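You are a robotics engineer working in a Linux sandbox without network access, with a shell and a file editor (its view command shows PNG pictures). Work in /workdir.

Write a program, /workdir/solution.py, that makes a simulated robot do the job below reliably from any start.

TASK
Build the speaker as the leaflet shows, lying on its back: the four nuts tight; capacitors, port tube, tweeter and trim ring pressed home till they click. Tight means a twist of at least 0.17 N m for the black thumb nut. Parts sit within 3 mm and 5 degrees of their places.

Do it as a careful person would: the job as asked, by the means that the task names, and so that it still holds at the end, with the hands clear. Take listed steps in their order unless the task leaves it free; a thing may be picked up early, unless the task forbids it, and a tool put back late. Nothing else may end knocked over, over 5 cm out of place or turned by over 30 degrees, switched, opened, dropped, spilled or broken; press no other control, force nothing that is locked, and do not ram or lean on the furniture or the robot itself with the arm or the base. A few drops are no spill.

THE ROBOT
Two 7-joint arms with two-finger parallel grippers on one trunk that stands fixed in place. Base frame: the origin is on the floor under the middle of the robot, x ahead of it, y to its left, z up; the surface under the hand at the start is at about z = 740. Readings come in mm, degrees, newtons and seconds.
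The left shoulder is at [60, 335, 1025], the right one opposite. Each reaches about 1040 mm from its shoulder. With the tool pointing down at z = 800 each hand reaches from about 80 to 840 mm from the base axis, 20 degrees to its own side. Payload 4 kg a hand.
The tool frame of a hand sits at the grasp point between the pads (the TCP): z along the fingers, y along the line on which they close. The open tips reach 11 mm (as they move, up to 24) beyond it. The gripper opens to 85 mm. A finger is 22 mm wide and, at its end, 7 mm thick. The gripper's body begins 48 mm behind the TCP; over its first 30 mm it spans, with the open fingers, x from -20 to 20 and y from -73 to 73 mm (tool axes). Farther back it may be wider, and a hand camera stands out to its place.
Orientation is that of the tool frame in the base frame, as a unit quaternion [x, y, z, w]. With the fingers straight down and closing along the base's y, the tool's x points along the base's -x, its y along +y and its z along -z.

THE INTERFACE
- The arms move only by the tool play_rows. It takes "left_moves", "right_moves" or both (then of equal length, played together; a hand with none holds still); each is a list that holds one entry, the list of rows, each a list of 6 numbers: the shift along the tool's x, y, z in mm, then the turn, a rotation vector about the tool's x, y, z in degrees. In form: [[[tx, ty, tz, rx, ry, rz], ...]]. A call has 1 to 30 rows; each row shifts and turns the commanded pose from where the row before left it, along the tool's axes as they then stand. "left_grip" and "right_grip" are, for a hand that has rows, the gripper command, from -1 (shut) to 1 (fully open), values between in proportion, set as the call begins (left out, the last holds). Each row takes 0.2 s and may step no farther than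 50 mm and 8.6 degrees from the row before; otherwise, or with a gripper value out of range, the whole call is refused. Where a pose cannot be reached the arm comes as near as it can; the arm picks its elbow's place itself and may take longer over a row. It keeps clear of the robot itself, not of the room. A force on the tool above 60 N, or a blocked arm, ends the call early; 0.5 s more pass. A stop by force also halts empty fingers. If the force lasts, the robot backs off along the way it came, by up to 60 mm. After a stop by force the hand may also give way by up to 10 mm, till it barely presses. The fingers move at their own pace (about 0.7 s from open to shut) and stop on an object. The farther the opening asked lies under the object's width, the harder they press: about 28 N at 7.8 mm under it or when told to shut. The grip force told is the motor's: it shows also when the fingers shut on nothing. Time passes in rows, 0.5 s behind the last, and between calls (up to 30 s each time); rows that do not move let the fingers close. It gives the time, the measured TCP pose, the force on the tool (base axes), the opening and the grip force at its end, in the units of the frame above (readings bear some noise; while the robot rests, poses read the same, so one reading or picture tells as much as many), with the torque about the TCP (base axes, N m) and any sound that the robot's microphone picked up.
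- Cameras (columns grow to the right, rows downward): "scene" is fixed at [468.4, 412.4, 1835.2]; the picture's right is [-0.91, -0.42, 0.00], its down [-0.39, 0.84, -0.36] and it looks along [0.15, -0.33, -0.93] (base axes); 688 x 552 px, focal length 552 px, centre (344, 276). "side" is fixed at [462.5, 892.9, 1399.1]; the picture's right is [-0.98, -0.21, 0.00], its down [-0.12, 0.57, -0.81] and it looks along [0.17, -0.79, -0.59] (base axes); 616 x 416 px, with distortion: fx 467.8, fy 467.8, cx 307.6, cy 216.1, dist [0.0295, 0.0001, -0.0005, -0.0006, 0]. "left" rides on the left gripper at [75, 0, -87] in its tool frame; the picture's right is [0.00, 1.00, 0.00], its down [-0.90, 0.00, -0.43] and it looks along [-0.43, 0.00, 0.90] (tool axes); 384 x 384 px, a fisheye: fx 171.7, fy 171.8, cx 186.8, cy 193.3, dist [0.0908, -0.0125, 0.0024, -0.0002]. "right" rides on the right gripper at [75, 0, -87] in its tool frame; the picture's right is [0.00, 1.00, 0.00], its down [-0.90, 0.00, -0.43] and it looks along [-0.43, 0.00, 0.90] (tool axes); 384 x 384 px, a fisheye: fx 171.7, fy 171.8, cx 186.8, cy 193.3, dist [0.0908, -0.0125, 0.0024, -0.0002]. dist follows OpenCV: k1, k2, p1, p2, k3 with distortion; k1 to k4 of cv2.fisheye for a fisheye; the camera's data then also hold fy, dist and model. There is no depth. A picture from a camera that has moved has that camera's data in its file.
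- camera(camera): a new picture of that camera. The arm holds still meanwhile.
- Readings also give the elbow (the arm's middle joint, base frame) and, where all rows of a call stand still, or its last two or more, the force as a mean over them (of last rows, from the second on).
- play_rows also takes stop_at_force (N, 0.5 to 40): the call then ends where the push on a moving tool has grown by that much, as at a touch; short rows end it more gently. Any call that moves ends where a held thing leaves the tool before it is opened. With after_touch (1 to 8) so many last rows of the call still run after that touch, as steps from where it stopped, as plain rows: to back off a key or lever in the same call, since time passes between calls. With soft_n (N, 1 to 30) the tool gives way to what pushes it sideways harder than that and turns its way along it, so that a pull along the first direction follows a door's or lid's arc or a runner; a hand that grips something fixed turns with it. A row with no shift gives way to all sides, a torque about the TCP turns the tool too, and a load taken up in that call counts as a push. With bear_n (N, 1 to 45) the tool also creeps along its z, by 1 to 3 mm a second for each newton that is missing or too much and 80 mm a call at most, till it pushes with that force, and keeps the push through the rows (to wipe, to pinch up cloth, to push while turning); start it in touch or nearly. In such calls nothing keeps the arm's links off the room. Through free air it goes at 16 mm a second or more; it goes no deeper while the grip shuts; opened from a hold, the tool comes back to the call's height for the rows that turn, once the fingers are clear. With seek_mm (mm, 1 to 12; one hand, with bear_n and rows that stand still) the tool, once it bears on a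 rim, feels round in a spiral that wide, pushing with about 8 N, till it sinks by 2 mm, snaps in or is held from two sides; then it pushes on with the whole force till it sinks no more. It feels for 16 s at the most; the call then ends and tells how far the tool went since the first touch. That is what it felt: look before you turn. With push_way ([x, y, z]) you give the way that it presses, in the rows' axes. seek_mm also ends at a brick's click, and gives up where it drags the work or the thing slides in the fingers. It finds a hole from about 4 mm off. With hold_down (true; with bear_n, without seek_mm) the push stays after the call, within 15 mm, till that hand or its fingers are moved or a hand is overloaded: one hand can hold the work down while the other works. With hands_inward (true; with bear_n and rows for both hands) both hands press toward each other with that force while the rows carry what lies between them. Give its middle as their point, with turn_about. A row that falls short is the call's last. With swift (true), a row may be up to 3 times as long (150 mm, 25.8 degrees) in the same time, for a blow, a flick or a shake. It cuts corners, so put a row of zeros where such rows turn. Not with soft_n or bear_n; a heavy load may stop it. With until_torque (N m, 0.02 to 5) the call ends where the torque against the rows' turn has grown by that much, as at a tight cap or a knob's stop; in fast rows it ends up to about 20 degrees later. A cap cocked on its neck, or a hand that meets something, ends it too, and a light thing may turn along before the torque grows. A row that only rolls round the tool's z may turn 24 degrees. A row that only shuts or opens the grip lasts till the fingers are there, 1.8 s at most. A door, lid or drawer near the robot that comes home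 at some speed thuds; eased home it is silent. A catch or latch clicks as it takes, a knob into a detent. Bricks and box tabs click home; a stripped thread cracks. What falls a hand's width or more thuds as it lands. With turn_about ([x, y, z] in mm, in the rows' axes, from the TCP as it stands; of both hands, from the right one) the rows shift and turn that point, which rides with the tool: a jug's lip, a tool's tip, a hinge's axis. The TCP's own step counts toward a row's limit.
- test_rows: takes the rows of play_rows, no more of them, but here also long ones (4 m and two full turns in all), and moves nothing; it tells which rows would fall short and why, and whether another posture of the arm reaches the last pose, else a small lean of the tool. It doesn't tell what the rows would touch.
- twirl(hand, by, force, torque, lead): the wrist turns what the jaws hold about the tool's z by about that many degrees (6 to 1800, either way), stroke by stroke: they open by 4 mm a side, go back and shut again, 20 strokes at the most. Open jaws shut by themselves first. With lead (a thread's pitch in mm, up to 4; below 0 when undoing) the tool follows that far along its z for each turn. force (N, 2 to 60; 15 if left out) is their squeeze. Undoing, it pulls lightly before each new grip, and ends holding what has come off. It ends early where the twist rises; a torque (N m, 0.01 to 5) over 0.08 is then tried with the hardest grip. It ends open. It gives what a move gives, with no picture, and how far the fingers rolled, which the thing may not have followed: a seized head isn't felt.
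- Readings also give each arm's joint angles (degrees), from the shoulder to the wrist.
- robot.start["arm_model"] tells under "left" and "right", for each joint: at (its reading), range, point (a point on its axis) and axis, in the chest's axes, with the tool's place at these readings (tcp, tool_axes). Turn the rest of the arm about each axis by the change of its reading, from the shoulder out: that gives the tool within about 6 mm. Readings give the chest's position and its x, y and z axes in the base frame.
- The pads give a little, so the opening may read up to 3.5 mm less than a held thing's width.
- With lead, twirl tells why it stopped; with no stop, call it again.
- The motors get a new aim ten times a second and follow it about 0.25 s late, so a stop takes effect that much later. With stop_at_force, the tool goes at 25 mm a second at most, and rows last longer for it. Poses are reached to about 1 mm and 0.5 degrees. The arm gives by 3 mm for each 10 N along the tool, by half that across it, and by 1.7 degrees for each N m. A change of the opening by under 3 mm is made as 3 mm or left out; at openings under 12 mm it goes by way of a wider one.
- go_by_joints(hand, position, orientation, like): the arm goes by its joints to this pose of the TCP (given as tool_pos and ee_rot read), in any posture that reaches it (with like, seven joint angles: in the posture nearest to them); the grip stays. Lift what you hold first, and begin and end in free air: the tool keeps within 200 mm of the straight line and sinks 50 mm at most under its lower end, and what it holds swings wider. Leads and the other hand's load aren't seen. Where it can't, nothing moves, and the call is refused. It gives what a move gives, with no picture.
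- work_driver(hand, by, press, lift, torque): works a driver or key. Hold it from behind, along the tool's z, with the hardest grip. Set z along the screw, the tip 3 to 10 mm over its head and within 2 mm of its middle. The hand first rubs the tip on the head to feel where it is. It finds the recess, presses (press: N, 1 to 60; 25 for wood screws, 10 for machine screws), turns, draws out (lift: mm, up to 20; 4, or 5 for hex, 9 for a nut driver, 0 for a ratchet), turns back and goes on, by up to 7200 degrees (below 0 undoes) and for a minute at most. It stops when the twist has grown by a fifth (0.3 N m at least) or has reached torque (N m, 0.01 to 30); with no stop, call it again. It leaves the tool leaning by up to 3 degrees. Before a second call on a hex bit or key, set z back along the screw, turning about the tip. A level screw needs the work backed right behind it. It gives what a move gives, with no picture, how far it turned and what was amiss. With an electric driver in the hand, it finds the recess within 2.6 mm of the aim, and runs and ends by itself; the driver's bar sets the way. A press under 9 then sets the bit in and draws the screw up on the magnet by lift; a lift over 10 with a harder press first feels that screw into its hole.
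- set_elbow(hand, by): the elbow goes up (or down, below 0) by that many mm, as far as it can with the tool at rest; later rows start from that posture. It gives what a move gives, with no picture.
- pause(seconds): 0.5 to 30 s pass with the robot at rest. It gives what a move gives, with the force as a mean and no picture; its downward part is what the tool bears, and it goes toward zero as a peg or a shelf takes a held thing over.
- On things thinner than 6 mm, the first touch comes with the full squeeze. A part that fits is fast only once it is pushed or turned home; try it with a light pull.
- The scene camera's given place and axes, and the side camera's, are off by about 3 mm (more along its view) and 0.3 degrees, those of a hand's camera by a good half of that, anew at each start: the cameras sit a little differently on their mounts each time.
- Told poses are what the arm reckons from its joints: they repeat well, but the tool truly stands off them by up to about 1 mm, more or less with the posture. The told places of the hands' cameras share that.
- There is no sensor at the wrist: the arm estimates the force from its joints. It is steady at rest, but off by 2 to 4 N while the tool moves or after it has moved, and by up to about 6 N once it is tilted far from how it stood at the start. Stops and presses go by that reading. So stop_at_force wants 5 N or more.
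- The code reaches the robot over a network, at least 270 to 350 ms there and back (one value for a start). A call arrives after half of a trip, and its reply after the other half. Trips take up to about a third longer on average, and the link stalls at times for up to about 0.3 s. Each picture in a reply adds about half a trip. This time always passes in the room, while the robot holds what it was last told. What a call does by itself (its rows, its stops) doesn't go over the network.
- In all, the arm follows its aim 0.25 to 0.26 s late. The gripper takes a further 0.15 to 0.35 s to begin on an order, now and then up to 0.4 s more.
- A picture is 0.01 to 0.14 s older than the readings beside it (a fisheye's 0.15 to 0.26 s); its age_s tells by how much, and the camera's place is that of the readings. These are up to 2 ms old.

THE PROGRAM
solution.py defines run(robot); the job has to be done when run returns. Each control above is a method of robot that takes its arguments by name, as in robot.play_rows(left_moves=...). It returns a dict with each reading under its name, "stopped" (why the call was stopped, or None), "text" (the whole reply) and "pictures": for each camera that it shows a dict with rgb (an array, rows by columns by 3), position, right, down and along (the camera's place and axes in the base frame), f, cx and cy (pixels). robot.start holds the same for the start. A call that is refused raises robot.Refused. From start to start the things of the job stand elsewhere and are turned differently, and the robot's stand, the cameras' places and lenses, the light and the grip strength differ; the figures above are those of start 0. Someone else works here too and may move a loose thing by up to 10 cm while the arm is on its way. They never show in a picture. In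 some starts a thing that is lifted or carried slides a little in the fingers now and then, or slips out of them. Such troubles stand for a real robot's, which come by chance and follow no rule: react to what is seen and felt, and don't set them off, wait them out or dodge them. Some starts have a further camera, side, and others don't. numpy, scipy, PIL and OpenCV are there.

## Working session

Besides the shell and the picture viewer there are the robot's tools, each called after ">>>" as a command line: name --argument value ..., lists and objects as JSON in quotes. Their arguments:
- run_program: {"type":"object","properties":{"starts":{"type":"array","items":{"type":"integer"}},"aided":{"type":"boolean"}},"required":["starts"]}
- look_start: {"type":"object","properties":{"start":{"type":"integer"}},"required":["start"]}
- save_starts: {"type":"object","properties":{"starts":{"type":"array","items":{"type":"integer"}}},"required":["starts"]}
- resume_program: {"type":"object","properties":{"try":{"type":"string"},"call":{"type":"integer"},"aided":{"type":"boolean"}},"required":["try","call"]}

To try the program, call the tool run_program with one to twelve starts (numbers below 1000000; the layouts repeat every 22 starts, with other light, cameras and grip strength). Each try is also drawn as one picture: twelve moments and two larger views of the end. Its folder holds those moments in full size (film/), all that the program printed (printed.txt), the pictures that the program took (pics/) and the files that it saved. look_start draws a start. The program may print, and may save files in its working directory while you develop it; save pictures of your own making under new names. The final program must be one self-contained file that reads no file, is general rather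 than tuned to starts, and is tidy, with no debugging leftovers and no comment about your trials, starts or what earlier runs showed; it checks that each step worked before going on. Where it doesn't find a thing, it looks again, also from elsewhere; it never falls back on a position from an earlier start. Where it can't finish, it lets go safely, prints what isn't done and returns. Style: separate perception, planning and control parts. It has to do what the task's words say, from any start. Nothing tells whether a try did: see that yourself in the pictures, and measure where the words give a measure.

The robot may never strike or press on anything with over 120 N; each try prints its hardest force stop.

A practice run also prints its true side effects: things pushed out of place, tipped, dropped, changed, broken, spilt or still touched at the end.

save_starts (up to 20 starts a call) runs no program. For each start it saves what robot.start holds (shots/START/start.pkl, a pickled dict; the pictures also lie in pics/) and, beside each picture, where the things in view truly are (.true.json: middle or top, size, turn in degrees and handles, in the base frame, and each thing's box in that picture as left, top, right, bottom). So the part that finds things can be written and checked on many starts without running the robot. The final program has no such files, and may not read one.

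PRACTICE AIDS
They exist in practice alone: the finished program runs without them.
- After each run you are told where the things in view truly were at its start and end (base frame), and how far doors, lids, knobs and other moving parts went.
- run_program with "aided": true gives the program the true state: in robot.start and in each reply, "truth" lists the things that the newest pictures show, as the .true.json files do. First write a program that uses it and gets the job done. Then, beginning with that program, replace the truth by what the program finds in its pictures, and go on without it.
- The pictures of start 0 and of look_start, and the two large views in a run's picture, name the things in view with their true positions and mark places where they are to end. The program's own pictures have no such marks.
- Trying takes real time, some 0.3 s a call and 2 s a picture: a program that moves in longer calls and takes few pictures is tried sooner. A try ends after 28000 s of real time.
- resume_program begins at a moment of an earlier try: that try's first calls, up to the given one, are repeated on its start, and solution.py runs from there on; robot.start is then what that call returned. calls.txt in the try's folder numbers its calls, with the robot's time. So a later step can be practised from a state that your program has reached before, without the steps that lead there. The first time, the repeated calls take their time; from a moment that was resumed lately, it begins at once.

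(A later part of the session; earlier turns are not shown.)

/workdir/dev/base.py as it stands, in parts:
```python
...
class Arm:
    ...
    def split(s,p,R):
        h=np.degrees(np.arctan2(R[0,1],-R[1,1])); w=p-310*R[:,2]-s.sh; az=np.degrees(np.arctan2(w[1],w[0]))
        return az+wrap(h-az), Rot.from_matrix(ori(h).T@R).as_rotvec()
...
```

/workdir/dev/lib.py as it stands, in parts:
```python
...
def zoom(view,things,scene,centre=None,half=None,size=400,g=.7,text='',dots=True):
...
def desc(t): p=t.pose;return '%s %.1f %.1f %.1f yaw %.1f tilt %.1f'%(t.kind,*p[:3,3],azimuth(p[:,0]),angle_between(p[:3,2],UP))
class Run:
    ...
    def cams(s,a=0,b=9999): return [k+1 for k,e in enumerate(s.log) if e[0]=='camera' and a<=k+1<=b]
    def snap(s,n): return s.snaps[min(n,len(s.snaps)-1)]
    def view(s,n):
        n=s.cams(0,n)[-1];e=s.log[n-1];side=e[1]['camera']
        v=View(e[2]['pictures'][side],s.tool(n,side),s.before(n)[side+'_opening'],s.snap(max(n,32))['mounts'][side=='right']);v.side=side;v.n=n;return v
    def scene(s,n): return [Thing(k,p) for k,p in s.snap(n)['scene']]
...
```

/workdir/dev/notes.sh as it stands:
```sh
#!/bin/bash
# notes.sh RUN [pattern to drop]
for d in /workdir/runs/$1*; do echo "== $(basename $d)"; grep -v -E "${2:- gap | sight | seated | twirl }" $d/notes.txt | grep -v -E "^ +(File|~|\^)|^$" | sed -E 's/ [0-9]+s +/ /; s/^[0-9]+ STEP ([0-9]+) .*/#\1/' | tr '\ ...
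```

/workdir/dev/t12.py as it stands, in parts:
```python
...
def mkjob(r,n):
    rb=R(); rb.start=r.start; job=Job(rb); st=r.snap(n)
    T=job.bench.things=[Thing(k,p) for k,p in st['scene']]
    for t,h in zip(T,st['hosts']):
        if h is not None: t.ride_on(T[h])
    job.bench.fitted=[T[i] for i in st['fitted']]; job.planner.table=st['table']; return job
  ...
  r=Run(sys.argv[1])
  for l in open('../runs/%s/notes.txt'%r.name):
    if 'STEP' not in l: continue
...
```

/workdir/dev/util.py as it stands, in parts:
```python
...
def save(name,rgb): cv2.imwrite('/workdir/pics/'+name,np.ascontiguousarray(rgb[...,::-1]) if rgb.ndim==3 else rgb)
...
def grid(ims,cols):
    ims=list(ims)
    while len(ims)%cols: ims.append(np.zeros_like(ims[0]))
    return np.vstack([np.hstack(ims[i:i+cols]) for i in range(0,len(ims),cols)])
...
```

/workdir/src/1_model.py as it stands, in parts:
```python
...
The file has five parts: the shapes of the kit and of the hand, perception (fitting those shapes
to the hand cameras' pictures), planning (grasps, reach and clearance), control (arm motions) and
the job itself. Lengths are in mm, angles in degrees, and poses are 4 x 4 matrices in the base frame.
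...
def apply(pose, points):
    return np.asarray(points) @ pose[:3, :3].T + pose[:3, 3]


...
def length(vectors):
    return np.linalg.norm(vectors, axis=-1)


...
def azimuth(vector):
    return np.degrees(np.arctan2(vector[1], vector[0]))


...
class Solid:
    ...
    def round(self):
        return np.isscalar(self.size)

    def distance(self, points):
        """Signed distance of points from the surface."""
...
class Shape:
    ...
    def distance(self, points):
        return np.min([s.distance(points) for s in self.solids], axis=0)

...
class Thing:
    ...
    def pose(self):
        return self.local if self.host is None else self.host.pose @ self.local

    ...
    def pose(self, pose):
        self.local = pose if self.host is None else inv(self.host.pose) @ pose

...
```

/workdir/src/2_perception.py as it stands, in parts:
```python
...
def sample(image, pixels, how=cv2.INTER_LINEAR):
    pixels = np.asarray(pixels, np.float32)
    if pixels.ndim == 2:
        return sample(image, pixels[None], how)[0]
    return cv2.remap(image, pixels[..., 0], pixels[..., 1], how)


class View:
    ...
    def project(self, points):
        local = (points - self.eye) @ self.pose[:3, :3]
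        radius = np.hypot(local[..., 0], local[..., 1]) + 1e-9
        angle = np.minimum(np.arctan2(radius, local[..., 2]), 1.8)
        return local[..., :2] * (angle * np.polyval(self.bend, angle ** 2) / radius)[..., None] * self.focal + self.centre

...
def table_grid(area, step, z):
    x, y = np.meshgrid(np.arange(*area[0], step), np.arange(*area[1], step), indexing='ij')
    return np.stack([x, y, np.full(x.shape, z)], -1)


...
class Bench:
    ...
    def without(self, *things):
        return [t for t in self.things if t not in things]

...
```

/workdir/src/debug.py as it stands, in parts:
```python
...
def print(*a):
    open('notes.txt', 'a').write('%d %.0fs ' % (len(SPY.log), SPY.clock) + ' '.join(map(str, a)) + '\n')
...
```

>>> run_program --starts '[17,20,21,36,23,24,25]' --aided true

```text
start 17: the program ran to its end; ended at 2794 s after 1029 calls; force stops 0; side effects: none; picture: runs/017_start17/film.png
truly, at the start (base frame, mm): speaker cabinet middle [615.0, 53.0, 787.0], turned -102.0 degrees; crossover board middle [668.0, -187.0, 750.0], turned -94.0 degrees; copper coil middle [647.0, -309.0, 748.0], turned -88.0 degrees; damping pad middle [595.0, -160.0, 752.0], turned -87.0 degrees; damping pad middle [595.0, -270.0, 752.0], turned -92.0 degrees; cross brace middle [626.0, -356.0, 755.0], turned -89.0 degrees; dowel middle [538.0, -220.0, 759.0], turned -97.0 degrees; dowel middle [533.0, -260.0, 759.0], turned -97.0 degrees; dowel middle [529.0, -300.0, 759.0], turned -97.0 degrees; speaker baffle middle [652.0, 371.0, 760.0], turned -90.0 degrees; woofer middle [823.0, 266.0, 773.0], turned -120.0 degrees; yellow capacitor middle [779.0, -282.0, 752.0], turned -50.0 degrees; yellow capacitor middle [658.0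, -395.0, 752.0], turned -82.0 degrees; black thumb nut middle [532.0, 468.0, 747.0], turned -72.0 degrees; black thumb nut middle [539.0, 387.0, 747.0], turned -111.0 degrees; black thumb nut middle [528.0, 339.0, 747.0], turned -118.0 degrees
truly, at the end (base frame, mm): speaker cabinet middle [618.0, 52.0, 787.0], turned -102.0 degrees; crossover board middle [607.0, -7.0, 763.0], turned -100.0 degrees; copper coil middle [612.0, 15.0, 764.0], turned -46.0 degrees; damping pad middle [603.0, 112.0, 761.0], turned -102.0 degrees; damping pad middle [655.0, 101.0, 761.0], turned -102.0 degrees; cross brace middle [617.0, 49.0, 795.0], turned -101.0 degrees; dowel middle [703.0, 111.0, 810.0], turned -114.0 degrees; speaker baffle middle [618.0, 52.0, 821.0], turned -101.0 degrees; woofer middle [823.0, 266.0, 773.0], turned -120.0 degrees; yellow capacitor middle [627.0, -19.0, 768.0], turned 104.0 degrees; yellow capacitor middle [584.0, -11.0, 768.0], turned -15.0 degrees; black thumb nut middle [702.0, 150.0, 840.0], turned 177.0 degrees; black thumb nut middle [533.0, -46.0, 840.0], turned -72.0 degrees; black thumb nut middle [578.0, 176.0, 840.0], turned 155.0 degrees; black thumb nut middle [657.0, -71.0, 840.0], turned -131.0 degrees; trim ring middle [819.0, -131.0, 746.0], turned -108.0 degrees

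start 20: the program ran to its end; ended at 1389 s after 468 calls; force stops 0; side effects: none; picture: runs/017_start20/film.png
truly, at the start (base frame, mm): speaker cabinet middle [654.0, 27.0, 787.0], turned -88.0 degrees; crossover board middle [710.0, -180.0, 750.0], turned -115.0 degrees; copper coil middle [673.0, -273.0, 748.0], turned -78.0 degrees; damping pad middle [598.0, -172.0, 752.0], turned -74.0 degrees; damping pad middle [614.0, -268.0, 752.0], turned -90.0 degrees; cross brace middle [594.0, -397.0, 755.0], turned -60.0 degrees; dowel middle [537.0, -150.0, 759.0], turned -92.0 degrees; dowel middle [536.0, -190.0, 759.0], turned -92.0 degrees; dowel middle [534.0, -230.0, 759.0], turned -92.0 degrees; dowel middle [533.0, -270.0, 759.0], turned -92.0 degrees; speaker baffle middle [656.0, 350.0, 760.0], turned -94.0 degrees; woofer middle [821.0, 286.0, 773.0], turned -91.0 degrees; yellow capacitor middle [733.0, -306.0, 752.0], turned -80.0 degrees; yellow capacitor middle [780.0, -297.0, 752.0], turned -86.0 degrees; black thumb nut middle [522.0, 459.0, 747.0], turned -80.0 degrees; black thumb nut middle [531.0, 391.0, 747.0], turned -75.0 degrees
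truly, at the end (base frame, mm): speaker cabinet middle [654.0, 27.0, 787.0], turned -88.0 degrees; crossover board middle [657.0, -33.0, 763.0], turned -87.0 degrees; copper coil middle [673.0, -273.0, 748.0], turned -78.0 degrees; damping pad middle [598.0, -172.0, 752.0], turned -74.0 degrees; damping pad middle [614.0, -268.0, 752.0], turned -90.0 degrees; cross brace middle [594.0, -397.0, 755.0], turned -60.0 degrees; dowel middle [537.0, -150.0, 759.0], turned -92.0 degrees; dowel middle [536.0, -190.0, 759.0], turned -92.0 degrees; dowel middle [534.0, -230.0, 759.0], turned -92.0 degrees; dowel middle [533.0, -270.0, 759.0], turned -92.0 degrees; speaker baffle middle [656.0, 350.0, 760.0], turned -94.0 degrees; woofer middle [821.0, 286.0, 773.0], turned -91.0 degrees; yellow capacitor middle [680.0, -40.0, 768.0], turned -28.0 degrees; yellow capacitor middle [887.0, -248.0, 748.0], turned 177.0 degrees; black thumb nut middle [522.0, 459.0, 747.0], turned -80.0 degrees; black thumb nut middle [531.0, 391.0, 747.0], turned -75.0 degrees

start 21: the program ran to its end; ended at 1917 s after 716 calls; force stops 1, the hardest at 82 N; side effects: none; picture: runs/017_start21/film.png
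truly, at the start (base frame, mm): speaker cabinet middle [638.0, 37.0, 787.0], turned -98.0 degrees; crossover board middle [673.0, -168.0, 750.0], turned -93.0 degrees; copper coil middle [686.0, -262.0, 748.0], turned -77.0 degrees; damping pad middle [593.0, -173.0, 752.0], turned -90.0 degrees; damping pad middle [608.0, -275.0, 752.0], turned -87.0 degrees; cross brace middle [612.0, -371.0, 755.0], turned -102.0 degrees; dowel middle [539.0, -167.0, 759.0], turned -88.0 degrees; dowel middle [540.0, -207.0, 759.0], turned -88.0 degrees; dowel middle [541.0, -247.0, 759.0], turned -88.0 degrees; dowel middle [542.0, -287.0, 759.0], turned -88.0 degrees; speaker baffle middle [643.0, 340.0, 760.0], turned -85.0 degrees; woofer middle [840.0, 274.0, 773.0], turned -83.0 degrees; yellow capacitor middle [763.0, -244.0, 752.0], turned -95.0 degrees; yellow capacitor middle [738.0, -340.0, 752.0], turned -106.0 degrees; black thumb nut middle [526.0, 440.0, 747.0], turned -90.0 degrees; black thumb nut middle [526.0, 383.0, 747.0], turned -90.0 degrees
truly, at the end (base frame, mm): speaker cabinet middle [583.0, 246.0, 800.0], turned -179.0 degrees; crossover board middle [523.0, 250.0, 776.0], turned -179.0 degrees; copper coil middle [544.0, 250.0, 777.0], turned -89.0 degrees; damping pad middle [636.0, 281.0, 779.0], turned -179.0 degrees; damping pad middle [637.0, 225.0, 770.0], turned -179.0 degrees; cross brace middle [580.0, 245.0, 807.0], turned -179.0 degrees; dowel middle [659.0, 172.0, 810.0], turned -135.0 degrees; dowel middle [657.0, 316.0, 834.0], turned -164.0 degrees; dowel middle [534.0, 170.0, 810.0], turned 136.0 degrees; dowel middle [532.0, 313.0, 834.0], turned -164.0 degrees; speaker baffle middle [583.0, 241.0, 833.0], turned -179.0 degrees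; woofer middle [840.0, 274.0, 773.0], turned -83.0 degrees; yellow capacitor middle [515.0, 227.0, 777.0], turned -71.0 degrees; yellow capacitor middle [514.0, 271.0, 784.0], turned -157.0 degrees; black thumb nut middle [565.0, 416.0, 747.0], turned -109.0 degrees; black thumb nut middle [494.0, 299.0, 777.0], turned -89.0 degrees

start 36: the program ran to its end; ended at 1029 s after 321 calls; force stops 0; side effects: none; picture: runs/017_start36/film.png
truly, at the start (base frame, mm): speaker cabinet middle [644.0, 65.0, 787.0], turned -83.0 degrees; crossover board middle [684.0, -160.0, 750.0], turned -76.0 degrees; copper coil middle [669.0, -296.0, 748.0], turned -69.0 degrees; damping pad middle [596.0, -156.0, 752.0], turned -91.0 degrees; damping pad middle [594.0, -268.0, 752.0], turned -87.0 degrees; cross brace middle [591.0, -357.0, 755.0], turned -107.0 degrees; dowel middle [530.0, -155.0, 759.0], turned -90.0 degrees; dowel middle [530.0, -195.0, 759.0], turned -90.0 degrees; dowel middle [530.0, -235.0, 759.0], turned -90.0 degrees; dowel middle [530.0, -275.0, 759.0], turned -90.0 degrees; speaker baffle middle [650.0, 354.0, 760.0], turned -88.0 degrees; woofer middle [827.0, 225.0, 773.0], turned -117.0 degrees; yellow capacitor middle [762.0, -285.0, 752.0], turned -104.0 degrees; yellow capacitor middle [712.0, -395.0, 752.0], turned -91.0 degrees; black thumb nut middle [522.0, 427.0, 747.0], turned -103.0 degrees; black thumb nut middle [524.0, 371.0, 747.0], turned -86.0 degrees
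truly, at the end (base frame, mm): speaker cabinet middle [644.0, 65.0, 787.0], turned -83.0 degrees; crossover board middle [652.0, 6.0, 763.0], turned -83.0 degrees; copper coil middle [669.0, -296.0, 748.0], turned -69.0 degrees; damping pad middle [596.0, -156.0, 752.0], turned -91.0 degrees; damping pad middle [594.0, -268.0, 752.0], turned -87.0 degrees; cross brace middle [591.0, -357.0, 755.0], turned -107.0 degrees; dowel middle [530.0, -155.0, 759.0], turned -90.0 degrees; dowel middle [530.0, -195.0, 759.0], turned -90.0 degrees; dowel middle [530.0, -235.0, 759.0], turned -90.0 degrees; dowel middle [530.0, -275.0, 759.0], turned -90.0 degrees; speaker baffle middle [650.0, 354.0, 760.0], turned -88.0 degrees; woofer middle [827.0, 225.0, 773.0], turned -117.0 degrees; yellow capacitor middle [873.0, -209.0, 748.0], turned -61.0 degrees; yellow capacitor middle [712.0, -395.0, 752.0], turned -91.0 degrees; black thumb nut middle [522.0, 427.0, 747.0], turned -103.0 degrees; black thumb nut middle [524.0, 371.0, 747.0], turned -86.0 degrees

start 23: the program ran to its end; ended at 1457 s after 431 calls; force stops 0; side effects: none; picture: runs/017_start23/film.png
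truly, at the start (base frame, mm): speaker cabinet middle [655.0, 32.0, 787.0], turned -97.0 degrees; crossover board middle [672.0, -181.0, 750.0], turned -80.0 degrees; copper coil middle [664.0, -307.0, 748.0], turned -65.0 degrees; damping pad middle [595.0, -160.0, 752.0], turned -87.0 degrees; damping pad middle [595.0, -270.0, 752.0], turned -95.0 degrees; cross brace middle [609.0, -410.0, 755.0], turned -98.0 degrees; dowel middle [539.0, -148.0, 759.0], turned -92.0 degrees; dowel middle [537.0, -188.0, 759.0], turned -92.0 degrees; dowel middle [536.0, -228.0, 759.0], turned -92.0 degrees; dowel middle [534.0, -268.0, 759.0], turned -92.0 degrees; speaker baffle middle [654.0, 382.0, 760.0], turned -89.0 degrees; woofer middle [861.0, 261.0, 773.0], turned -61.0 degrees; yellow capacitor middle [594.0, -337.0, 752.0], turned -68.0 degrees; yellow capacitor middle [718.0, -297.0, 752.0], turned -71.0 degrees; black thumb nut middle [541.0, 493.0, 747.0], turned -68.0 degrees; black thumb nut middle [539.0, 377.0, 747.0], turned -103.0 degrees
truly, at the end (base frame, mm): speaker cabinet middle [655.0, 32.0, 787.0], turned -97.0 degrees; crossover board middle [649.0, -27.0, 763.0], turned -96.0 degrees; copper coil middle [664.0, -307.0, 748.0], turned -65.0 degrees; damping pad middle [595.0, -160.0, 752.0], turned -87.0 degrees; damping pad middle [594.0, -260.0, 752.0], turned -95.0 degrees; cross brace middle [609.0, -410.0, 755.0], turned -98.0 degrees; dowel middle [539.0, -148.0, 759.0], turned -92.0 degrees; dowel middle [537.0, -188.0, 759.0], turned -92.0 degrees; dowel middle [536.0, -228.0, 759.0], turned -92.0 degrees; dowel middle [534.0, -268.0, 759.0], turned -92.0 degrees; speaker baffle middle [654.0, 382.0, 760.0], turned -89.0 degrees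; woofer middle [861.0, 261.0, 773.0], turned -61.0 degrees; yellow capacitor middle [590.0, -306.0, 752.0], turned -104.0 degrees; yellow capacitor middle [670.0, -37.0, 768.0], turned 43.0 degrees; black thumb nut middle [541.0, 493.0, 747.0], turned -68.0 degrees; black thumb nut middle [539.0, 377.0, 747.0], turned -103.0 degrees

start 24: the program ran to its end; ended at 2220 s after 845 calls; force stops 0; side effects: none; picture: runs/017_start24/film.png
truly, at the start (base frame, mm): speaker cabinet middle [596.0, 74.0, 787.0], turned -86.0 degrees; crossover board middle [686.0, -168.0, 750.0], turned -87.0 degrees; copper coil middle [692.0, -259.0, 748.0], turned -65.0 degrees; damping pad middle [604.0, -127.0, 752.0], turned -87.0 degrees; damping pad middle [596.0, -293.0, 752.0], turned -87.0 degrees; cross brace middle [604.0, -380.0, 755.0], turned -102.0 degrees; dowel middle [543.0, -180.0, 759.0], turned -89.0 degrees; dowel middle [543.0, -220.0, 759.0], turned -89.0 degrees; dowel middle [544.0, -260.0, 759.0], turned -89.0 degrees; dowel middle [544.0, -300.0, 759.0], turned -89.0 degrees; speaker baffle middle [646.0, 391.0, 760.0], turned -87.0 degrees; woofer middle [778.0, 141.0, 773.0], turned -109.0 degrees; yellow capacitor middle [666.0, -308.0, 752.0], turned -72.0 degrees; yellow capacitor middle [756.0, -288.0, 752.0], turned -60.0 degrees; black thumb nut middle [526.0, 437.0, 747.0], turned -79.0 degrees; black thumb nut middle [531.0, 367.0, 747.0], turned -86.0 degrees
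truly, at the end (base frame, mm): speaker cabinet middle [599.0, 77.0, 787.0], turned -86.0 degrees; crossover board middle [602.0, 17.0, 763.0], turned -87.0 degrees; copper coil middle [601.0, 39.0, 764.0], turned 30.0 degrees; damping pad middle [568.0, 130.0, 761.0], turned -86.0 degrees; damping pad middle [623.0, 133.0, 761.0], turned -87.0 degrees; cross brace middle [599.0, 74.0, 795.0], turned 94.0 degrees; dowel middle [666.0, 156.0, 810.0], turned 138.0 degrees; dowel middle [674.0, 32.0, 810.0], turned -131.0 degrees; speaker baffle middle [599.0, 77.0, 821.0], turned -86.0 degrees; woofer middle [595.0, 132.0, 815.0], turned -121.0 degrees; yellow capacitor middle [625.0, 10.0, 768.0], turned -13.0 degrees; yellow capacitor middle [581.0, 8.0, 768.0], turned -24.0 degrees; black thumb nut middle [654.0, 194.0, 840.0], turned 93.0 degrees; black thumb nut middle [529.0, 186.0, 840.0], turned 109.0 degrees; black thumb nut middle [543.0, -40.0, 840.0], turned 94.0 degrees; black thumb nut middle [669.0, -32.0, 840.0], turned -73.0 degrees

start 25: the program ran to its end; ended at 1499 s after 610 calls; force stops 0; side effects: none; picture: runs/017_start25/film.png
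truly, at the start (base frame, mm): speaker cabinet middle [638.0, 67.0, 787.0], turned -91.0 degrees; crossover board middle [673.0, -153.0, 750.0], turned -85.0 degrees; copper coil middle [647.0, -281.0, 748.0], turned -93.0 degrees; damping pad middle [587.0, -138.0, 752.0], turned -80.0 degrees; damping pad middle [585.0, -265.0, 752.0], turned -83.0 degrees; cross brace middle [615.0, -375.0, 755.0], turned -121.0 degrees; dowel middle [523.0, -136.0, 759.0], turned -89.0 degrees; dowel middle [524.0, -176.0, 759.0], turned -89.0 degrees; dowel middle [524.0, -216.0, 759.0], turned -89.0 degrees; dowel middle [525.0, -256.0, 759.0], turned -89.0 degrees; speaker baffle middle [639.0, 353.0, 760.0], turned -91.0 degrees; woofer middle [860.0, 271.0, 773.0], turned -123.0 degrees; yellow capacitor middle [695.0, -250.0, 752.0], turned -123.0 degrees; yellow capacitor middle [770.0, -303.0, 752.0], turned -71.0 degrees; black thumb nut middle [526.0, 440.0, 747.0], turned -90.0 degrees; black thumb nut middle [522.0, 399.0, 747.0], turned -85.0 degrees
truly, at the end (base frame, mm): speaker cabinet middle [643.0, 73.0, 787.0], turned -91.0 degrees; crossover board middle [643.0, 12.0, 763.0], turned -90.0 degrees; copper coil middle [643.0, 34.0, 764.0], turned -16.0 degrees; damping pad middle [617.0, 129.0, 761.0], turned -91.0 degrees; damping pad middle [670.0, 126.0, 761.0], turned -91.0 degrees; cross brace middle [642.0, 70.0, 795.0], turned -91.0 degrees; dowel middle [716.0, 147.0, 810.0], turned -46.0 degrees; dowel middle [572.0, 148.0, 810.0], turned -105.0 degrees; dowel middle [715.0, 22.0, 810.0], turned -44.0 degrees; dowel middle [570.0, 23.0, 810.0], turned -58.0 degrees; speaker baffle middle [644.0, 73.0, 821.0], turned -91.0 degrees; woofer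 middle [644.0, 128.0, 815.0], turned -138.0 degrees; yellow capacitor middle [665.0, 5.0, 768.0], turned 98.0 degrees; yellow capacitor middle [621.0, 4.0, 768.0], turned -41.0 degrees; black thumb nut middle [707.0, 185.0, 840.0], turned 150.0 degrees; black thumb nut middle [581.0, 186.0, 840.0], turned -165.0 degrees
```

```bash
cd /workdir; dev/notes.sh 017 " gap | sight | seated | twirl | load | guess | examine | touch | pressed |calibrated" 5000 | sed -E 's/[0-9]+ DROP ([a-z]+) \[[^]]*\];[0-9]+ SETBACK the [a-z]+ is not where it should be/DROP/g; s/ was \[[^]]*\]//g; s/[0-9]+ TRUE/T/g; s/\.0//g; s/\. +/ /g'
```

```text
== 017_start17
#0;#1;DROP;68 found capacitor [ 809 -350 748.] 90;T [([809, -349, 748], 90)];68 relay 1 right [ 655 -260 740.] [60, -30];98 found capacitor [ 654 -260 752.] 0;T [([654, -259, 752], 0)];#2;DROP;134 found capacitor [ 767 -409 748.] 90;T [([766, -410, 748], 90)];134 relay 1 right [ 645 -204 748.] [0, 0];144 relay 1 right [805 115 740.] [-20, 70];175 found capacitor [804 116 752.] 0;T [([805, 116, 752], 0)];#3;DROP;212 found coil [ 648 -288 748.] 0;T [([647, -287, 748], 0)];#4;#5;DROP;267 found pad [ 597 -266 752.] 0;T [([596, -265, 752], 0)];#6;DROP;308 found brace [ 622 -328 746.] 90;T [([622, -328, 746], 90)];308 relay 2 right [ 643 -203 804.] [40, -50];320 relay 1 right [ 630 -310 770.] [50, -40];329 SETBACK the right arm fell short;330 SETBACK the robot refused: it found no way there; nothing moved;337 relay 1 right [ 630 -210 770.] [50, -40];#7;DROP;T [([545, -170, 769], 0)];386 SETBACK the right arm fell short;421 found dowel [ 545 -170 769.] 0;T [([545, -170, 769], 0)];#8;DROP;475 found dowel [ 541 -204 769.] 0;T [([541, -204, 769], 0)];#9;#10;#11;#12;DROP;547 found nut [536 439 747.] 0;T [([535, 439, 747], 0)];#13;DROP;581 found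 nut [526 335 747.] 0;T [([539, 353, 750], 40)];581 relay 0 left [755 215 740.] [0, 0];#14;DROP;625 found nut [569 335 747.] 180;T [([570, 335, 747], 180)];625 relay 2 left [755 215 754.] [0, 0];635 relay 2 left [ 623 -210 752.] [60, -30];649 relay 1 right [ 705 -235 740.] [-20, 70];#15;679 relay 0 left [ 630 -135 740.] [20, 20];DROP;716 found nut [ 642 -166 747.] 180;T [([532, -45, 840], 0)];716 relay 2 right [ 605 -278 752.] [60, -30];730 relay 1 right [ 680 -335 740.] [-20, 70];#16;DROP;781 found tweeter [815 436 760.] 0;T [];796 SLIPPED OUT;#17;DROP;819 found port [886 325 758.] 83;T [];819 SETBACK the port lies where no hand can take it;834 found port [886 325 758.] 83;T [];834 SETBACK the port lies where no hand can take it;849 found port [886 325 758.] 83;T [];849 SETBACK the port lies where no hand can take it;864 found port [886 325 758.] 83;T [];864 SETBACK the port lies where no hand can take it;897 found port [886 325 758.] 83;T [];897 SETBACK the port lies where no hand can take it;930 found port [886 325 758.] 83;T [];930 SETBACK the port lies where no hand can take it;963 found port [886 325 758.] 83;T [];963 SETBACK the port lies where no hand can take it;995 found port [886 325 758.] 83;T [];995 SETBACK the port lies where no hand can take it;1027 found port [886 325 758.] 83;T [];1027 SETBACK the port lies where no hand can take it;1027 Stopped: the port lies where no hand can take it Not fitted: port, woofer, ring;1028 END real 3459 cpu 591;

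== 017_start20
#0;37 SETBACK the board is not where it should be;52 found board [ 710 -180 750.] 0;T [([710, -180, 750], 0)];#1;DROP;88 found capacitor [ 739 -284 752.] 0;T [([739, -284, 752], 0)];#2;DROP;142 found capacitor [ 886 -250 748.] 90;T [([887, -248, 748], 90)];142 SETBACK the capacitor lies where no hand can take it;175 found capacitor [ 887 -250 748.] 90;T [([887, -248, 748], 90)];175 SETBACK the capacitor lies where no hand can take it;208 found capacitor [ 887 -247 748.] 90;T [([887, -248, 748], 90)];208 SETBACK the capacitor lies where no hand can take it;242 found capacitor [ 888 -250 748.] 90;T [([887, -248, 748], 90)];242 SETBACK the capacitor lies where no hand can take it;275 found capacitor [1037 -47 752.] 180;T [([887, -248, 748], 90)];275 SETBACK the capacitor lies where no hand can take it;309 found capacitor [1065 265 761.] 27;T [([680, -40, 768], 0)];309 SETBACK the capacitor lies where no hand can take it;342 found capacitor [797 388 779.] 123;T [([680, -40, 768], 0)];342 relay 1 left [565 196 748.] [7, 40];348 missed 0;349 SETBACK the capacitor is not where it should be;433 found capacitor [ 888 -250 748.] 90;T [([887, -248, 748], 90)];433 SETBACK the capacitor lies where no hand can take it;467 found capacitor [1041 -65 748.] 90;T [([887, -248, 748], 90)];467 SETBACK the capacitor lies where no hand can take it;467 Stopped: the capacitor lies where no hand can take it Not fitted: capacitor, coil, pad, pad, brace, dowel, dowel, dowel, dowel, baffle, nut, nut, nut, nut, tweeter, port, woofer, ring;468 END real 1728 cpu 376;

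== 017_start21
#0;#1;DROP;68 found capacitor [ 823 -240 748.] 90;T [([823, -241, 748], 90)];68 relay 1 right [ 680 -335 740.] [60, -30];98 found capacitor [ 679 -334 752.] 0;T [([680, -334, 752], 0)];#2;DROP;134 found capacitor [ 724 -306 752.] 0;T [([724, -306, 752], 0)];#3;#4;#5;#6;#7;#8;DROP;243 found dowel [ 539 -176 758.] 90;T [([540, -175, 758], 90)];243 relay 1 right [ 655 -185 740.] [-40, 50];#9;#10;#11;DROP;323 found baffle [642 330 760.] 0;T [([642, 329, 760], 0)];#12;DROP;357 found nut [521 337 747.] 0;T [([526, 383, 747], 0)];357 relay 0 left [755 215 740.] [0, 0];#13;DROP;401 found nut [537 419 747.] 180;T [([537, 418, 747], 180)];401 relay 2 left [561 218 752.] [60, -30];415 relay 1 left [ 655 -185 740.] [-30, 60];429 relay 0 right [ 605 -135 740.] [0, 0];#14;459 SETBACK the nut is not where it should be;474 found nut [565 417 748.] 177;T [([565, 416, 747], 180)];474 SETBACK the nut lies where no hand can take it;489 found nut [565 417 748.] 178;T [([565, 416, 747], 180)];489 SETBACK the nut lies where no hand can take it;512 found nut [593 160 840.] 1;T [([593, 159, 840], 0)];512 relay 0 left [555 215 740.] [1, 0];518 SETBACK the left arm was stopped on its way;524 relay 0 left [555 215 740.] [1, 0];528 SETBACK the nut is not where it should be;560 found nut [608 -14 829.] 158;T [([622, 150, 781], 168)];560 relay 2 right [ 649 -232 752.] [50, -20];567 SETBACK the fingers met something over the nut;568 relay 2 right [ 649 -232 752.] [-40, 30];573 SETBACK the right arm fell short;574 relay 2 right [ 649 -338 752.] [1, 70];581 missed 0;582 SETBACK the nut is not where it should be;615 found nut [686 189 840.] 1;T [([622, 150, 781], 170)];623 slid nut 0.3 0.56 [5.7 2.8 2.3] [ 3.5 -9.9  0.1];623 SETBACK the baffle is not where it should be;703 found baffle [1081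 -38 745.] 1;T [([432, 445, 810], 63)];709 relay 0 left [705 140 740.] [1, 0];715 SETBACK the nut is not where it should be;715 Stopped: the nut is not where it should be Not fitted: nut, nut, tweeter, port, woofer, ring;716 END real 3353 cpu 476;

== 017_start23
#0;#1;DROP;68 found capacitor [ 763 -274 752.] 180;T [([764, -272, 752], 180)];68 relay 2 right [ 640 -366 748.] [70, -20];82 relay 1 right [ 630 -360 740.] [50, -40];112 found capacitor [ 630 -359 752.] 0;T [([631, -358, 752], 0)];#2;DROP;166 found capacitor [ 590 -307 752.] 0;T [([590, -306, 752], 0)];166 SETBACK the capacitor lies where no hand can take it;199 found capacitor [ 590 -307 752.] 0;T [([590, -306, 752], 0)];199 SETBACK the capacitor lies where no hand can take it;232 found capacitor [ 590 -307 752.] 0;T [([590, -306, 752], 0)];232 SETBACK the capacitor lies where no hand can take it;265 found capacitor [ 590 -306 752.] 0;T [([590, -306, 752], 0)];265 SETBACK the capacitor lies where no hand can take it;298 found capacitor [ 590 -307 752.] 0;T [([590, -306, 752], 0)];298 SETBACK the capacitor lies where no hand can take it;331 found capacitor [ 589 -306 753.] 6;T [([590, -306, 752], 0)];331 SETBACK the capacitor lies where no hand can take it;364 found capacitor [ 591 -307 753.] 5;T [([590, -306, 752], 0)];364 SETBACK the capacitor lies where no hand can take it;397 found capacitor [ 589 -306 753.] 4;T [([590, -306, 752], 0)];397 SETBACK the capacitor lies where no hand can take it;430 found capacitor [ 591 -307 753.] 5;T [([590, -306, 752], 0)];430 SETBACK the capacitor lies where no hand can take it;430 Stopped: the capacitor lies where no hand can take it Not fitted: capacitor, coil, pad, pad, brace, dowel, dowel, dowel, dowel, baffle, nut, nut, nut, nut, tweeter, port, woofer, ring;431 END real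 2227 cpu 705;

== 017_start24
#0;#1;DROP;68 found capacitor [ 780 -308 748.] 90;T [([779, -306, 748], 90)];68 relay 1 right [ 692 -335 748.] [10, 10];78 relay 1 right [ 680 -335 740.] [50, -40];108 found capacitor [ 680 -335 752.] 0;T [([680, -334, 752], 0)];#2;#3;DROP;158 found coil [ 686 -242 748.] 0;T [([686, -241, 748], 0)];#4;#5;DROP;210 found pad [ 598 -280 752.] 0;T [([598, -278, 752], 0)];#6;DROP;252 found brace [ 597 -388 746.] 90;T [([598, -387, 746], 90)];252 relay 2 right [ 680 -350 804.] [-20, 70];266 relay 1 right [ 680 -335 740.] [-40, 50];#7;DROP;339 found dowel [ 547 -149 744.] 90;T [([551, -148, 751], 57)];339 relay 1 right [ 720 -310 744.] [0, 0];349 relay 1 right [ 605 -235 740.] [50, -40];#8;#9;#10;#11;#12;DROP;452 found nut [547 453 747.] 180;T [([548, 453, 747], 180)];452 relay 2 left [755 465 754.] [0, 0];462 relay 2 left [755 465 754.] [0, 0];472 relay 2 left [755 465 754.] [0, 0];482 relay 2 left [755 465 754.] [0, 0];492 relay 2 left [755 465 754.] [0, 0];502 relay 2 left [755 465 754.] [0, 0];512 relay 2 left [755 465 754.] [0, 0];522 relay 2 left [755 465 754.] [0, 0];528 SLIPPED OUT;528 SETBACK the nut is not where it should be;543 found nut [763 446 747.] 180;T [([764, 445, 747], 180)];543 relay 2 left [755 465 754.] [0, 0];553 relay 2 left [755 465 754.] [0, 0];563 relay 2 left [755 465 754.] [0, 0];569 SLIPPED OUT;569 SETBACK the nut is not where it should be;584 found nut [750 466 752.] 90;T [([751, 465, 752], 90)];584 relay 1 left [780 265 740.] [-30, 60];599 relay 0 left [755 240 740.] [10, 10];#13;DROP;645 found nut [531 347 750.] 40;T [([532, 346, 750], 40)];645 relay 0 left [580 240 740.] [-30, 10];#14;DROP;693 found nut [548 288 747.] 180;T [([528, 186, 840], 0)];693 relay 2 left [ 655 -228 752.] [60, -30];707 relay 1 right [ 655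 -360 740.] [-20, 70];#15;737 relay 0 left [ 630 -110 740.] [10, 10];#16;DROP;786 found tweeter [770 380 760.] 0;T [];801 SLIPPED OUT;#17;#18;#19;844 The speaker is built.;845 END real 2993 cpu 492;

== 017_start25
#0;38 SLIPPED OUT;38 SETBACK the board is not where it should be;53 found board [ 667 -125 750.] 0;T [([667, -126, 750], 0)];#1;DROP;89 found capacitor [ 662 -245 748.] 90;T [([661, -245, 748], 90)];89 relay 1 right [ 705 -322 748.] [0, 0];99 relay 1 right [ 730 -160 740.] [-40, 50];129 found capacitor [ 730 -159 752.] 0;T [([730, -159, 752], 0)];#2;#3;#4;DROP;193 found pad [ 591 -121 752.] 0;T [([591, -121, 752], 0)];#5;#6;DROP;253 found brace [ 617 -355 755.] 0;T [([616, -355, 755], 0)];#7;#8;DROP;320 found dowel [ 531 -161 769.] 0;T [([531, -161, 769], 0)];#9;#10;#11;DROP;381 found baffle [636 344 760.] 0;T [([637, 344, 760], 0)];#12;#13;#14;DROP;439 found nut [492 323 747.] 180;T [([578, 182, 840], 0)];439 relay 2 left [ 623 -210 752.] [60, -30];454 relay 1 right [ 680 -335 740.] [-20, 70];#15;484 relay 0 right [ 630 -110 740.] [10, 10];#16;DROP;529 found tweeter [802 422 760.] 0;T [];544 SLIPPED OUT;#17;#18;#19;578 SLIPPED OUT;578 SETBACK the ring is not where it should be;593 found ring [ 808 -113 746.] 0;T [];609 The speaker is built.;610 END real 2118 cpu 229;

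== 017_start36
#0;#1;DROP;68 found capacitor [ 871 -209 748.] 90;T [([873, -209, 748], 90)];68 SETBACK the capacitor lies where no hand can take it;101 found capacitor [ 872 -209 748.] 90;T [([873, -209, 748], 90)];101 SETBACK the capacitor lies where no hand can take it;134 found capacitor [ 871 -209 748.] 90;T [([873, -209, 748], 90)];134 SETBACK the capacitor lies where no hand can take it;167 found capacitor [1000 -132 762.] 27;T [([873, -209, 748], 90)];167 relay 0 right [755 -85 740.] [45, 70];173 SETBACK the capacitor is not where it should be;206 found capacitor [ 872 -209 748.] 90;T [([873, -209, 748], 90)];206 SETBACK the capacitor lies where no hand can take it;240 found capacitor [1007 -135 763.] 24;T [([873, -209, 748], 90)];240 relay 0 right [755 -85 740.] [47, 70];244 SETBACK the right arm fell short;245 relay 0 right [755 -85 740.] [47, 70];251 SETBACK the capacitor is not where it should be;286 found capacitor [ 873 -210 748.] 90;T [([873, -209, 748], 90)];286 SETBACK the capacitor lies where no hand can take it;320 found capacitor [1020 -128 761.] 18;T [([873, -209, 748], 90)];320 SETBACK the capacitor lies where no hand can take it;320 Stopped: the capacitor lies where no hand can take it Not fitted: capacitor, capacitor, coil, pad, pad, brace, dowel, dowel, dowel, dowel, baffle, nut, nut, nut, nut, tweeter, port, woofer, ring;321 END real 1230 cpu 299;
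```

```bash
cd /workdir/dev; export OMP_NUM_THREADS=1; cat > t21.py <<'E'
from t12 import *
cases=[];ims=[]
for name,n,kind in (('017_start17',819,'port'),('017_start20',142,'capacitor'),('017_start21',474,'nut'),('017_start23',166,'capacitor'),('017_start36',68,'capacitor'),('017_start24',452,'nut')):
    r=Run(name);job=mkjob(r,n)
    at=[l for l in open('../runs/%s/notes.txt'%name) if l.startswith('%d '%n) and 'found' in l][0].split('[')[1].split(']')[0];at=np.array(at.split(),float)
    part=min([t for t in job.bench.things if t.kind==kind],key=lambda t:length(t.middle-at))
    cases.append((name,{k:v for k,v in r.start.items() if k!='pictures'},r.snap(n),job.bench.things.index(part)))
    v=min((r.view(c) for c in r.cams(n-30,n)),key=lambda v:length(v.eye-part.middle))
    ims.append(zoom(v,job.bench.things,job.bench.things,part.middle,110,400,text=name))
    print(name,desc(part),'axis',azimuth(part.pose[:,2]).round(),[(o.kind,o.distance(part.points).min().round(1)) for o in job.bench.without(part) if o.distance(part.points).min()<60])
    del r
pickle.dump(cases,open('/tmp/stuck.pkl','wb'))
save('a.png',grid(ims,3))
E
python3 t21.py; grep -h "examine" ../runs/017_start{20,36,23}/notes.txt | awk '{print $4}' | sort -n | tr '\n' ' '; echo;  grep -B6 -A2 "^37 " ../runs/017_start20/notes.txt; grep -E "^(32[0-9]|33[0-7]|37[0-9]|38[0-6]) " ../runs/017_start17/notes.txt | cut -c1-150
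```

```text
017_start17 port 893.3 351.0 754.2 yaw -105.5 tilt 83.0 axis -106.0 [('woofer', np.float64(10.7))]
017_start20 capacitor 886.0 -261.5 748.0 yaw 87.8 tilt 90.0 axis 88.0 [('ring', np.float64(4.5))]
017_start21 nut 564.5 417.5 754.5 yaw -179.9 tilt 177.1 axis -38.0 [('stand', np.float64(-4.1))]
017_start23 capacitor 589.8 -306.8 740.0 yaw 0.0 tilt 0.0 axis 0.0 [('holder', np.float64(36.8)), ('dowel', np.float64(55.1)), ('pad', np.float64(-10.0)), ('coil', np.float64(50.1))]
017_start36 capacitor 860.7 -214.5 748.0 yaw 28.9 tilt 90.0 axis 29.0 [('ring', np.float64(-0.6))]
017_start24 nut 546.9 453.1 754.0 yaw 180.0 tilt 180.0 axis 0.0 [('stand', np.float64(12.4))]
0.19 0.20 0.25 0.25 0.25 0.26 0.27 0.27 0.27 0.27 0.27 0.28 0.28 0.28 0.28 0.28 0.30 0.31 0.31 0.31 0.32 0.33 0.33 0.35 0.35 0.36 0.37 0.38 0.39 0.39 0.39 0.39 0.40 0.40 0.40 0.41 0.41 0.42 0.42 0.43 0.44 0.44 0.44 0.44 0.45 0.45 0.46 0.46 0.46 0.46 0.47 0.51 0.53 0.56 0.65 0.65 0.66 0.67 0.68 0.68 0.68 0.69 0.73 0.73 0.75 0.75 0.76 0.77 0.80 0.80 0.81 0.81 0.84 0.85 0.85 0.86 0.87 0.87 0.88 0.94 0.95 0.95 1.08 
23 51s   calibrated 0.72
32 74s   calibrated 0.71
32 74s STEP 0 board
35 100s   sight board 0.32 [-0.4 -1. ]
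37 102s   sight board 0.32 [-0.9 -1.4]
37 102s SETBACK the board is not where it should be
44 114s   guess 2.21 [ 710. -179.  750.] 0
44 114s   guess 0.29 [ 849. -175.  750.] 0
320 812s   relay 1 right [ 630. -310.  770.] [50, -40]
324 823s   sight brace 0.53 [ 3.1 -1.5]
329 837s SETBACK the right arm fell short
330 839s SETBACK the robot refused: it found no way there; nothing moved
334 847s   load brace 0.39 [ 0.4 -0.   1.2]
337 854s   relay 1 right [ 630. -210.  770.] [50, -40]
370 931s DROP dowel [ 545. -174.  824.]
371 932s SETBACK the dowel is not where it should be
378 941s   guess 1.42 [ 545. -171.  769.] 0
378 941s   guess 0.92 [653.  37. 813.] 90
378 941s   guess 0.78 [ 554. -296.  744.] 90
386 966s   TRUE [([545.0, -170.0, 769.0], 0)]
386 966s SETBACK the right arm fell short
```

View /workdir/pics/a.png

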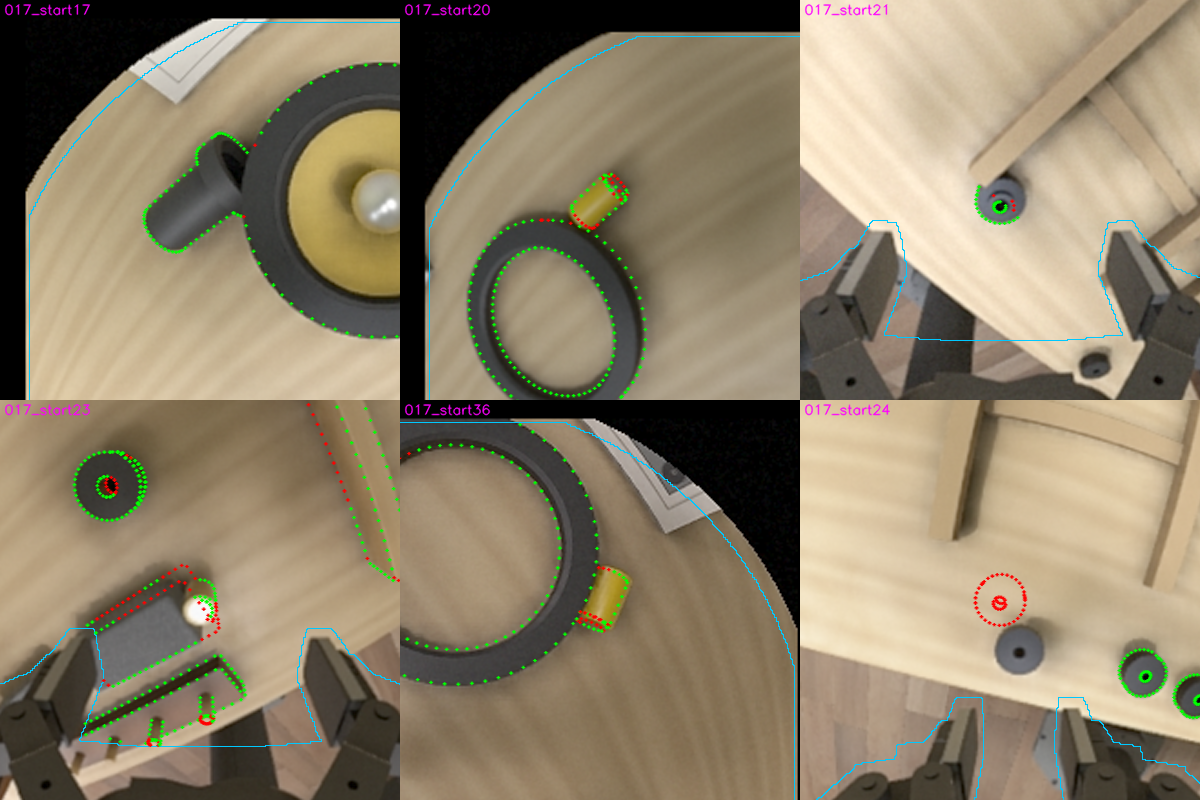

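```bash
cd /workdir/dev; export OMP_NUM_THREADS=1; cat > t22.py <<'E'
from t12 import *
ims=[]
for name,a,b in (('017_start17',520,800),('017_start24',420,800),('017_start25',400,560)):
    r=Run(name)
    if name[-2:]=='17':
        for k in (327,328,329,330,331,383,385,386):
            e=r.log[k-1]
            if e[0]!='camera': print(k,e[0],len(e[1].get('right_moves',[[]])[0]),e[2]['right_tool_pos'],e[2]['right_joint angles'],[l for l in e[2]['text'].split('\n') if 'short' in l or 'reach' in l])
    st=[t for t in r.scene(40) if t.kind=='stand'][0]
    g=apply(st.pose,table_grid(((-130,130),(-100,100)),.5,14.));acc=[]
    for c in r.cams(a,b):
        v=r.view(c)
        if length((v.eye-st.middle)[:2])<170 and v.eye[2]>930:
            px=v.project(g);im=sample(v.rgb,px);im[sample(v.free,px)<.9]=np.nan;acc.append(im/np.nanmedian(im)*120)
    im=np.nan_to_num(np.nanmedian(acc,0));im=np.clip((im-im.mean((0,1)))*4+128,0,255).astype(np.uint8).copy()
    for x in range(-120,121,20): cv2.putText(im,str(x),(0,2*(x+130)+3),0,.3,(255,0,0));im[2*(x+130),30:40]=(255,0,0)
    for y in range(-80,81,20): cv2.putText(im,str(y),(2*(y+100)-8,10),0,.3,(255,0,0));im[12:22,2*(y+100)]=(255,0,0)
    ims.append(im);del r
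save('a.png',np.hstack(ims))
E
python3 t22.py 2>&1 | grep -v -i warn | cut -c1-400
```

```text
327 play_rows 1 [619.7, -220.7, 812.5] [-44.7, 81.3, -75.7, 123.9, -38.1, -48.9, 103.7] []
328 play_rows 15 [619.6, -219.5, 980.5] [-16.2, 59.2, -80.8, 61.5, -121.4, -97.2, 163.9] []
329 play_rows 6 [624.8, -261.1, 979.4] [-17.9, 75.1, -113.5, 62.8, -92.8, -117.3, 175.1] ['right hand out of reach, approached as far as the arm can: row 3 (row 3: joint 6, 7 at its end (1 is at the shoulder); short by 22.0 mm and 8.0 degrees)']
330 play_rows 4 [623.9, -260.5, 980.6] [-17.7, 75.0, -113.5, 62.3, -93.2, -117.5, 175.3] []
331 play_rows 5 [623.9, -260.6, 979.5] [-17.8, 75.1, -113.5, 62.4, -93.2, -117.5, 175.2] []
386 play_rows 16 [545.8, -171.0, 830.9] [-16.7, 85.5, -102.9, 88.9, -94.3, -102.9, 175.5] ['right hand out of reach, approached as far as the arm can: row 3 (row 3: joint 7 at its end (1 is at the shoulder); short by 0.0 mm and 5.0 degrees)']
```

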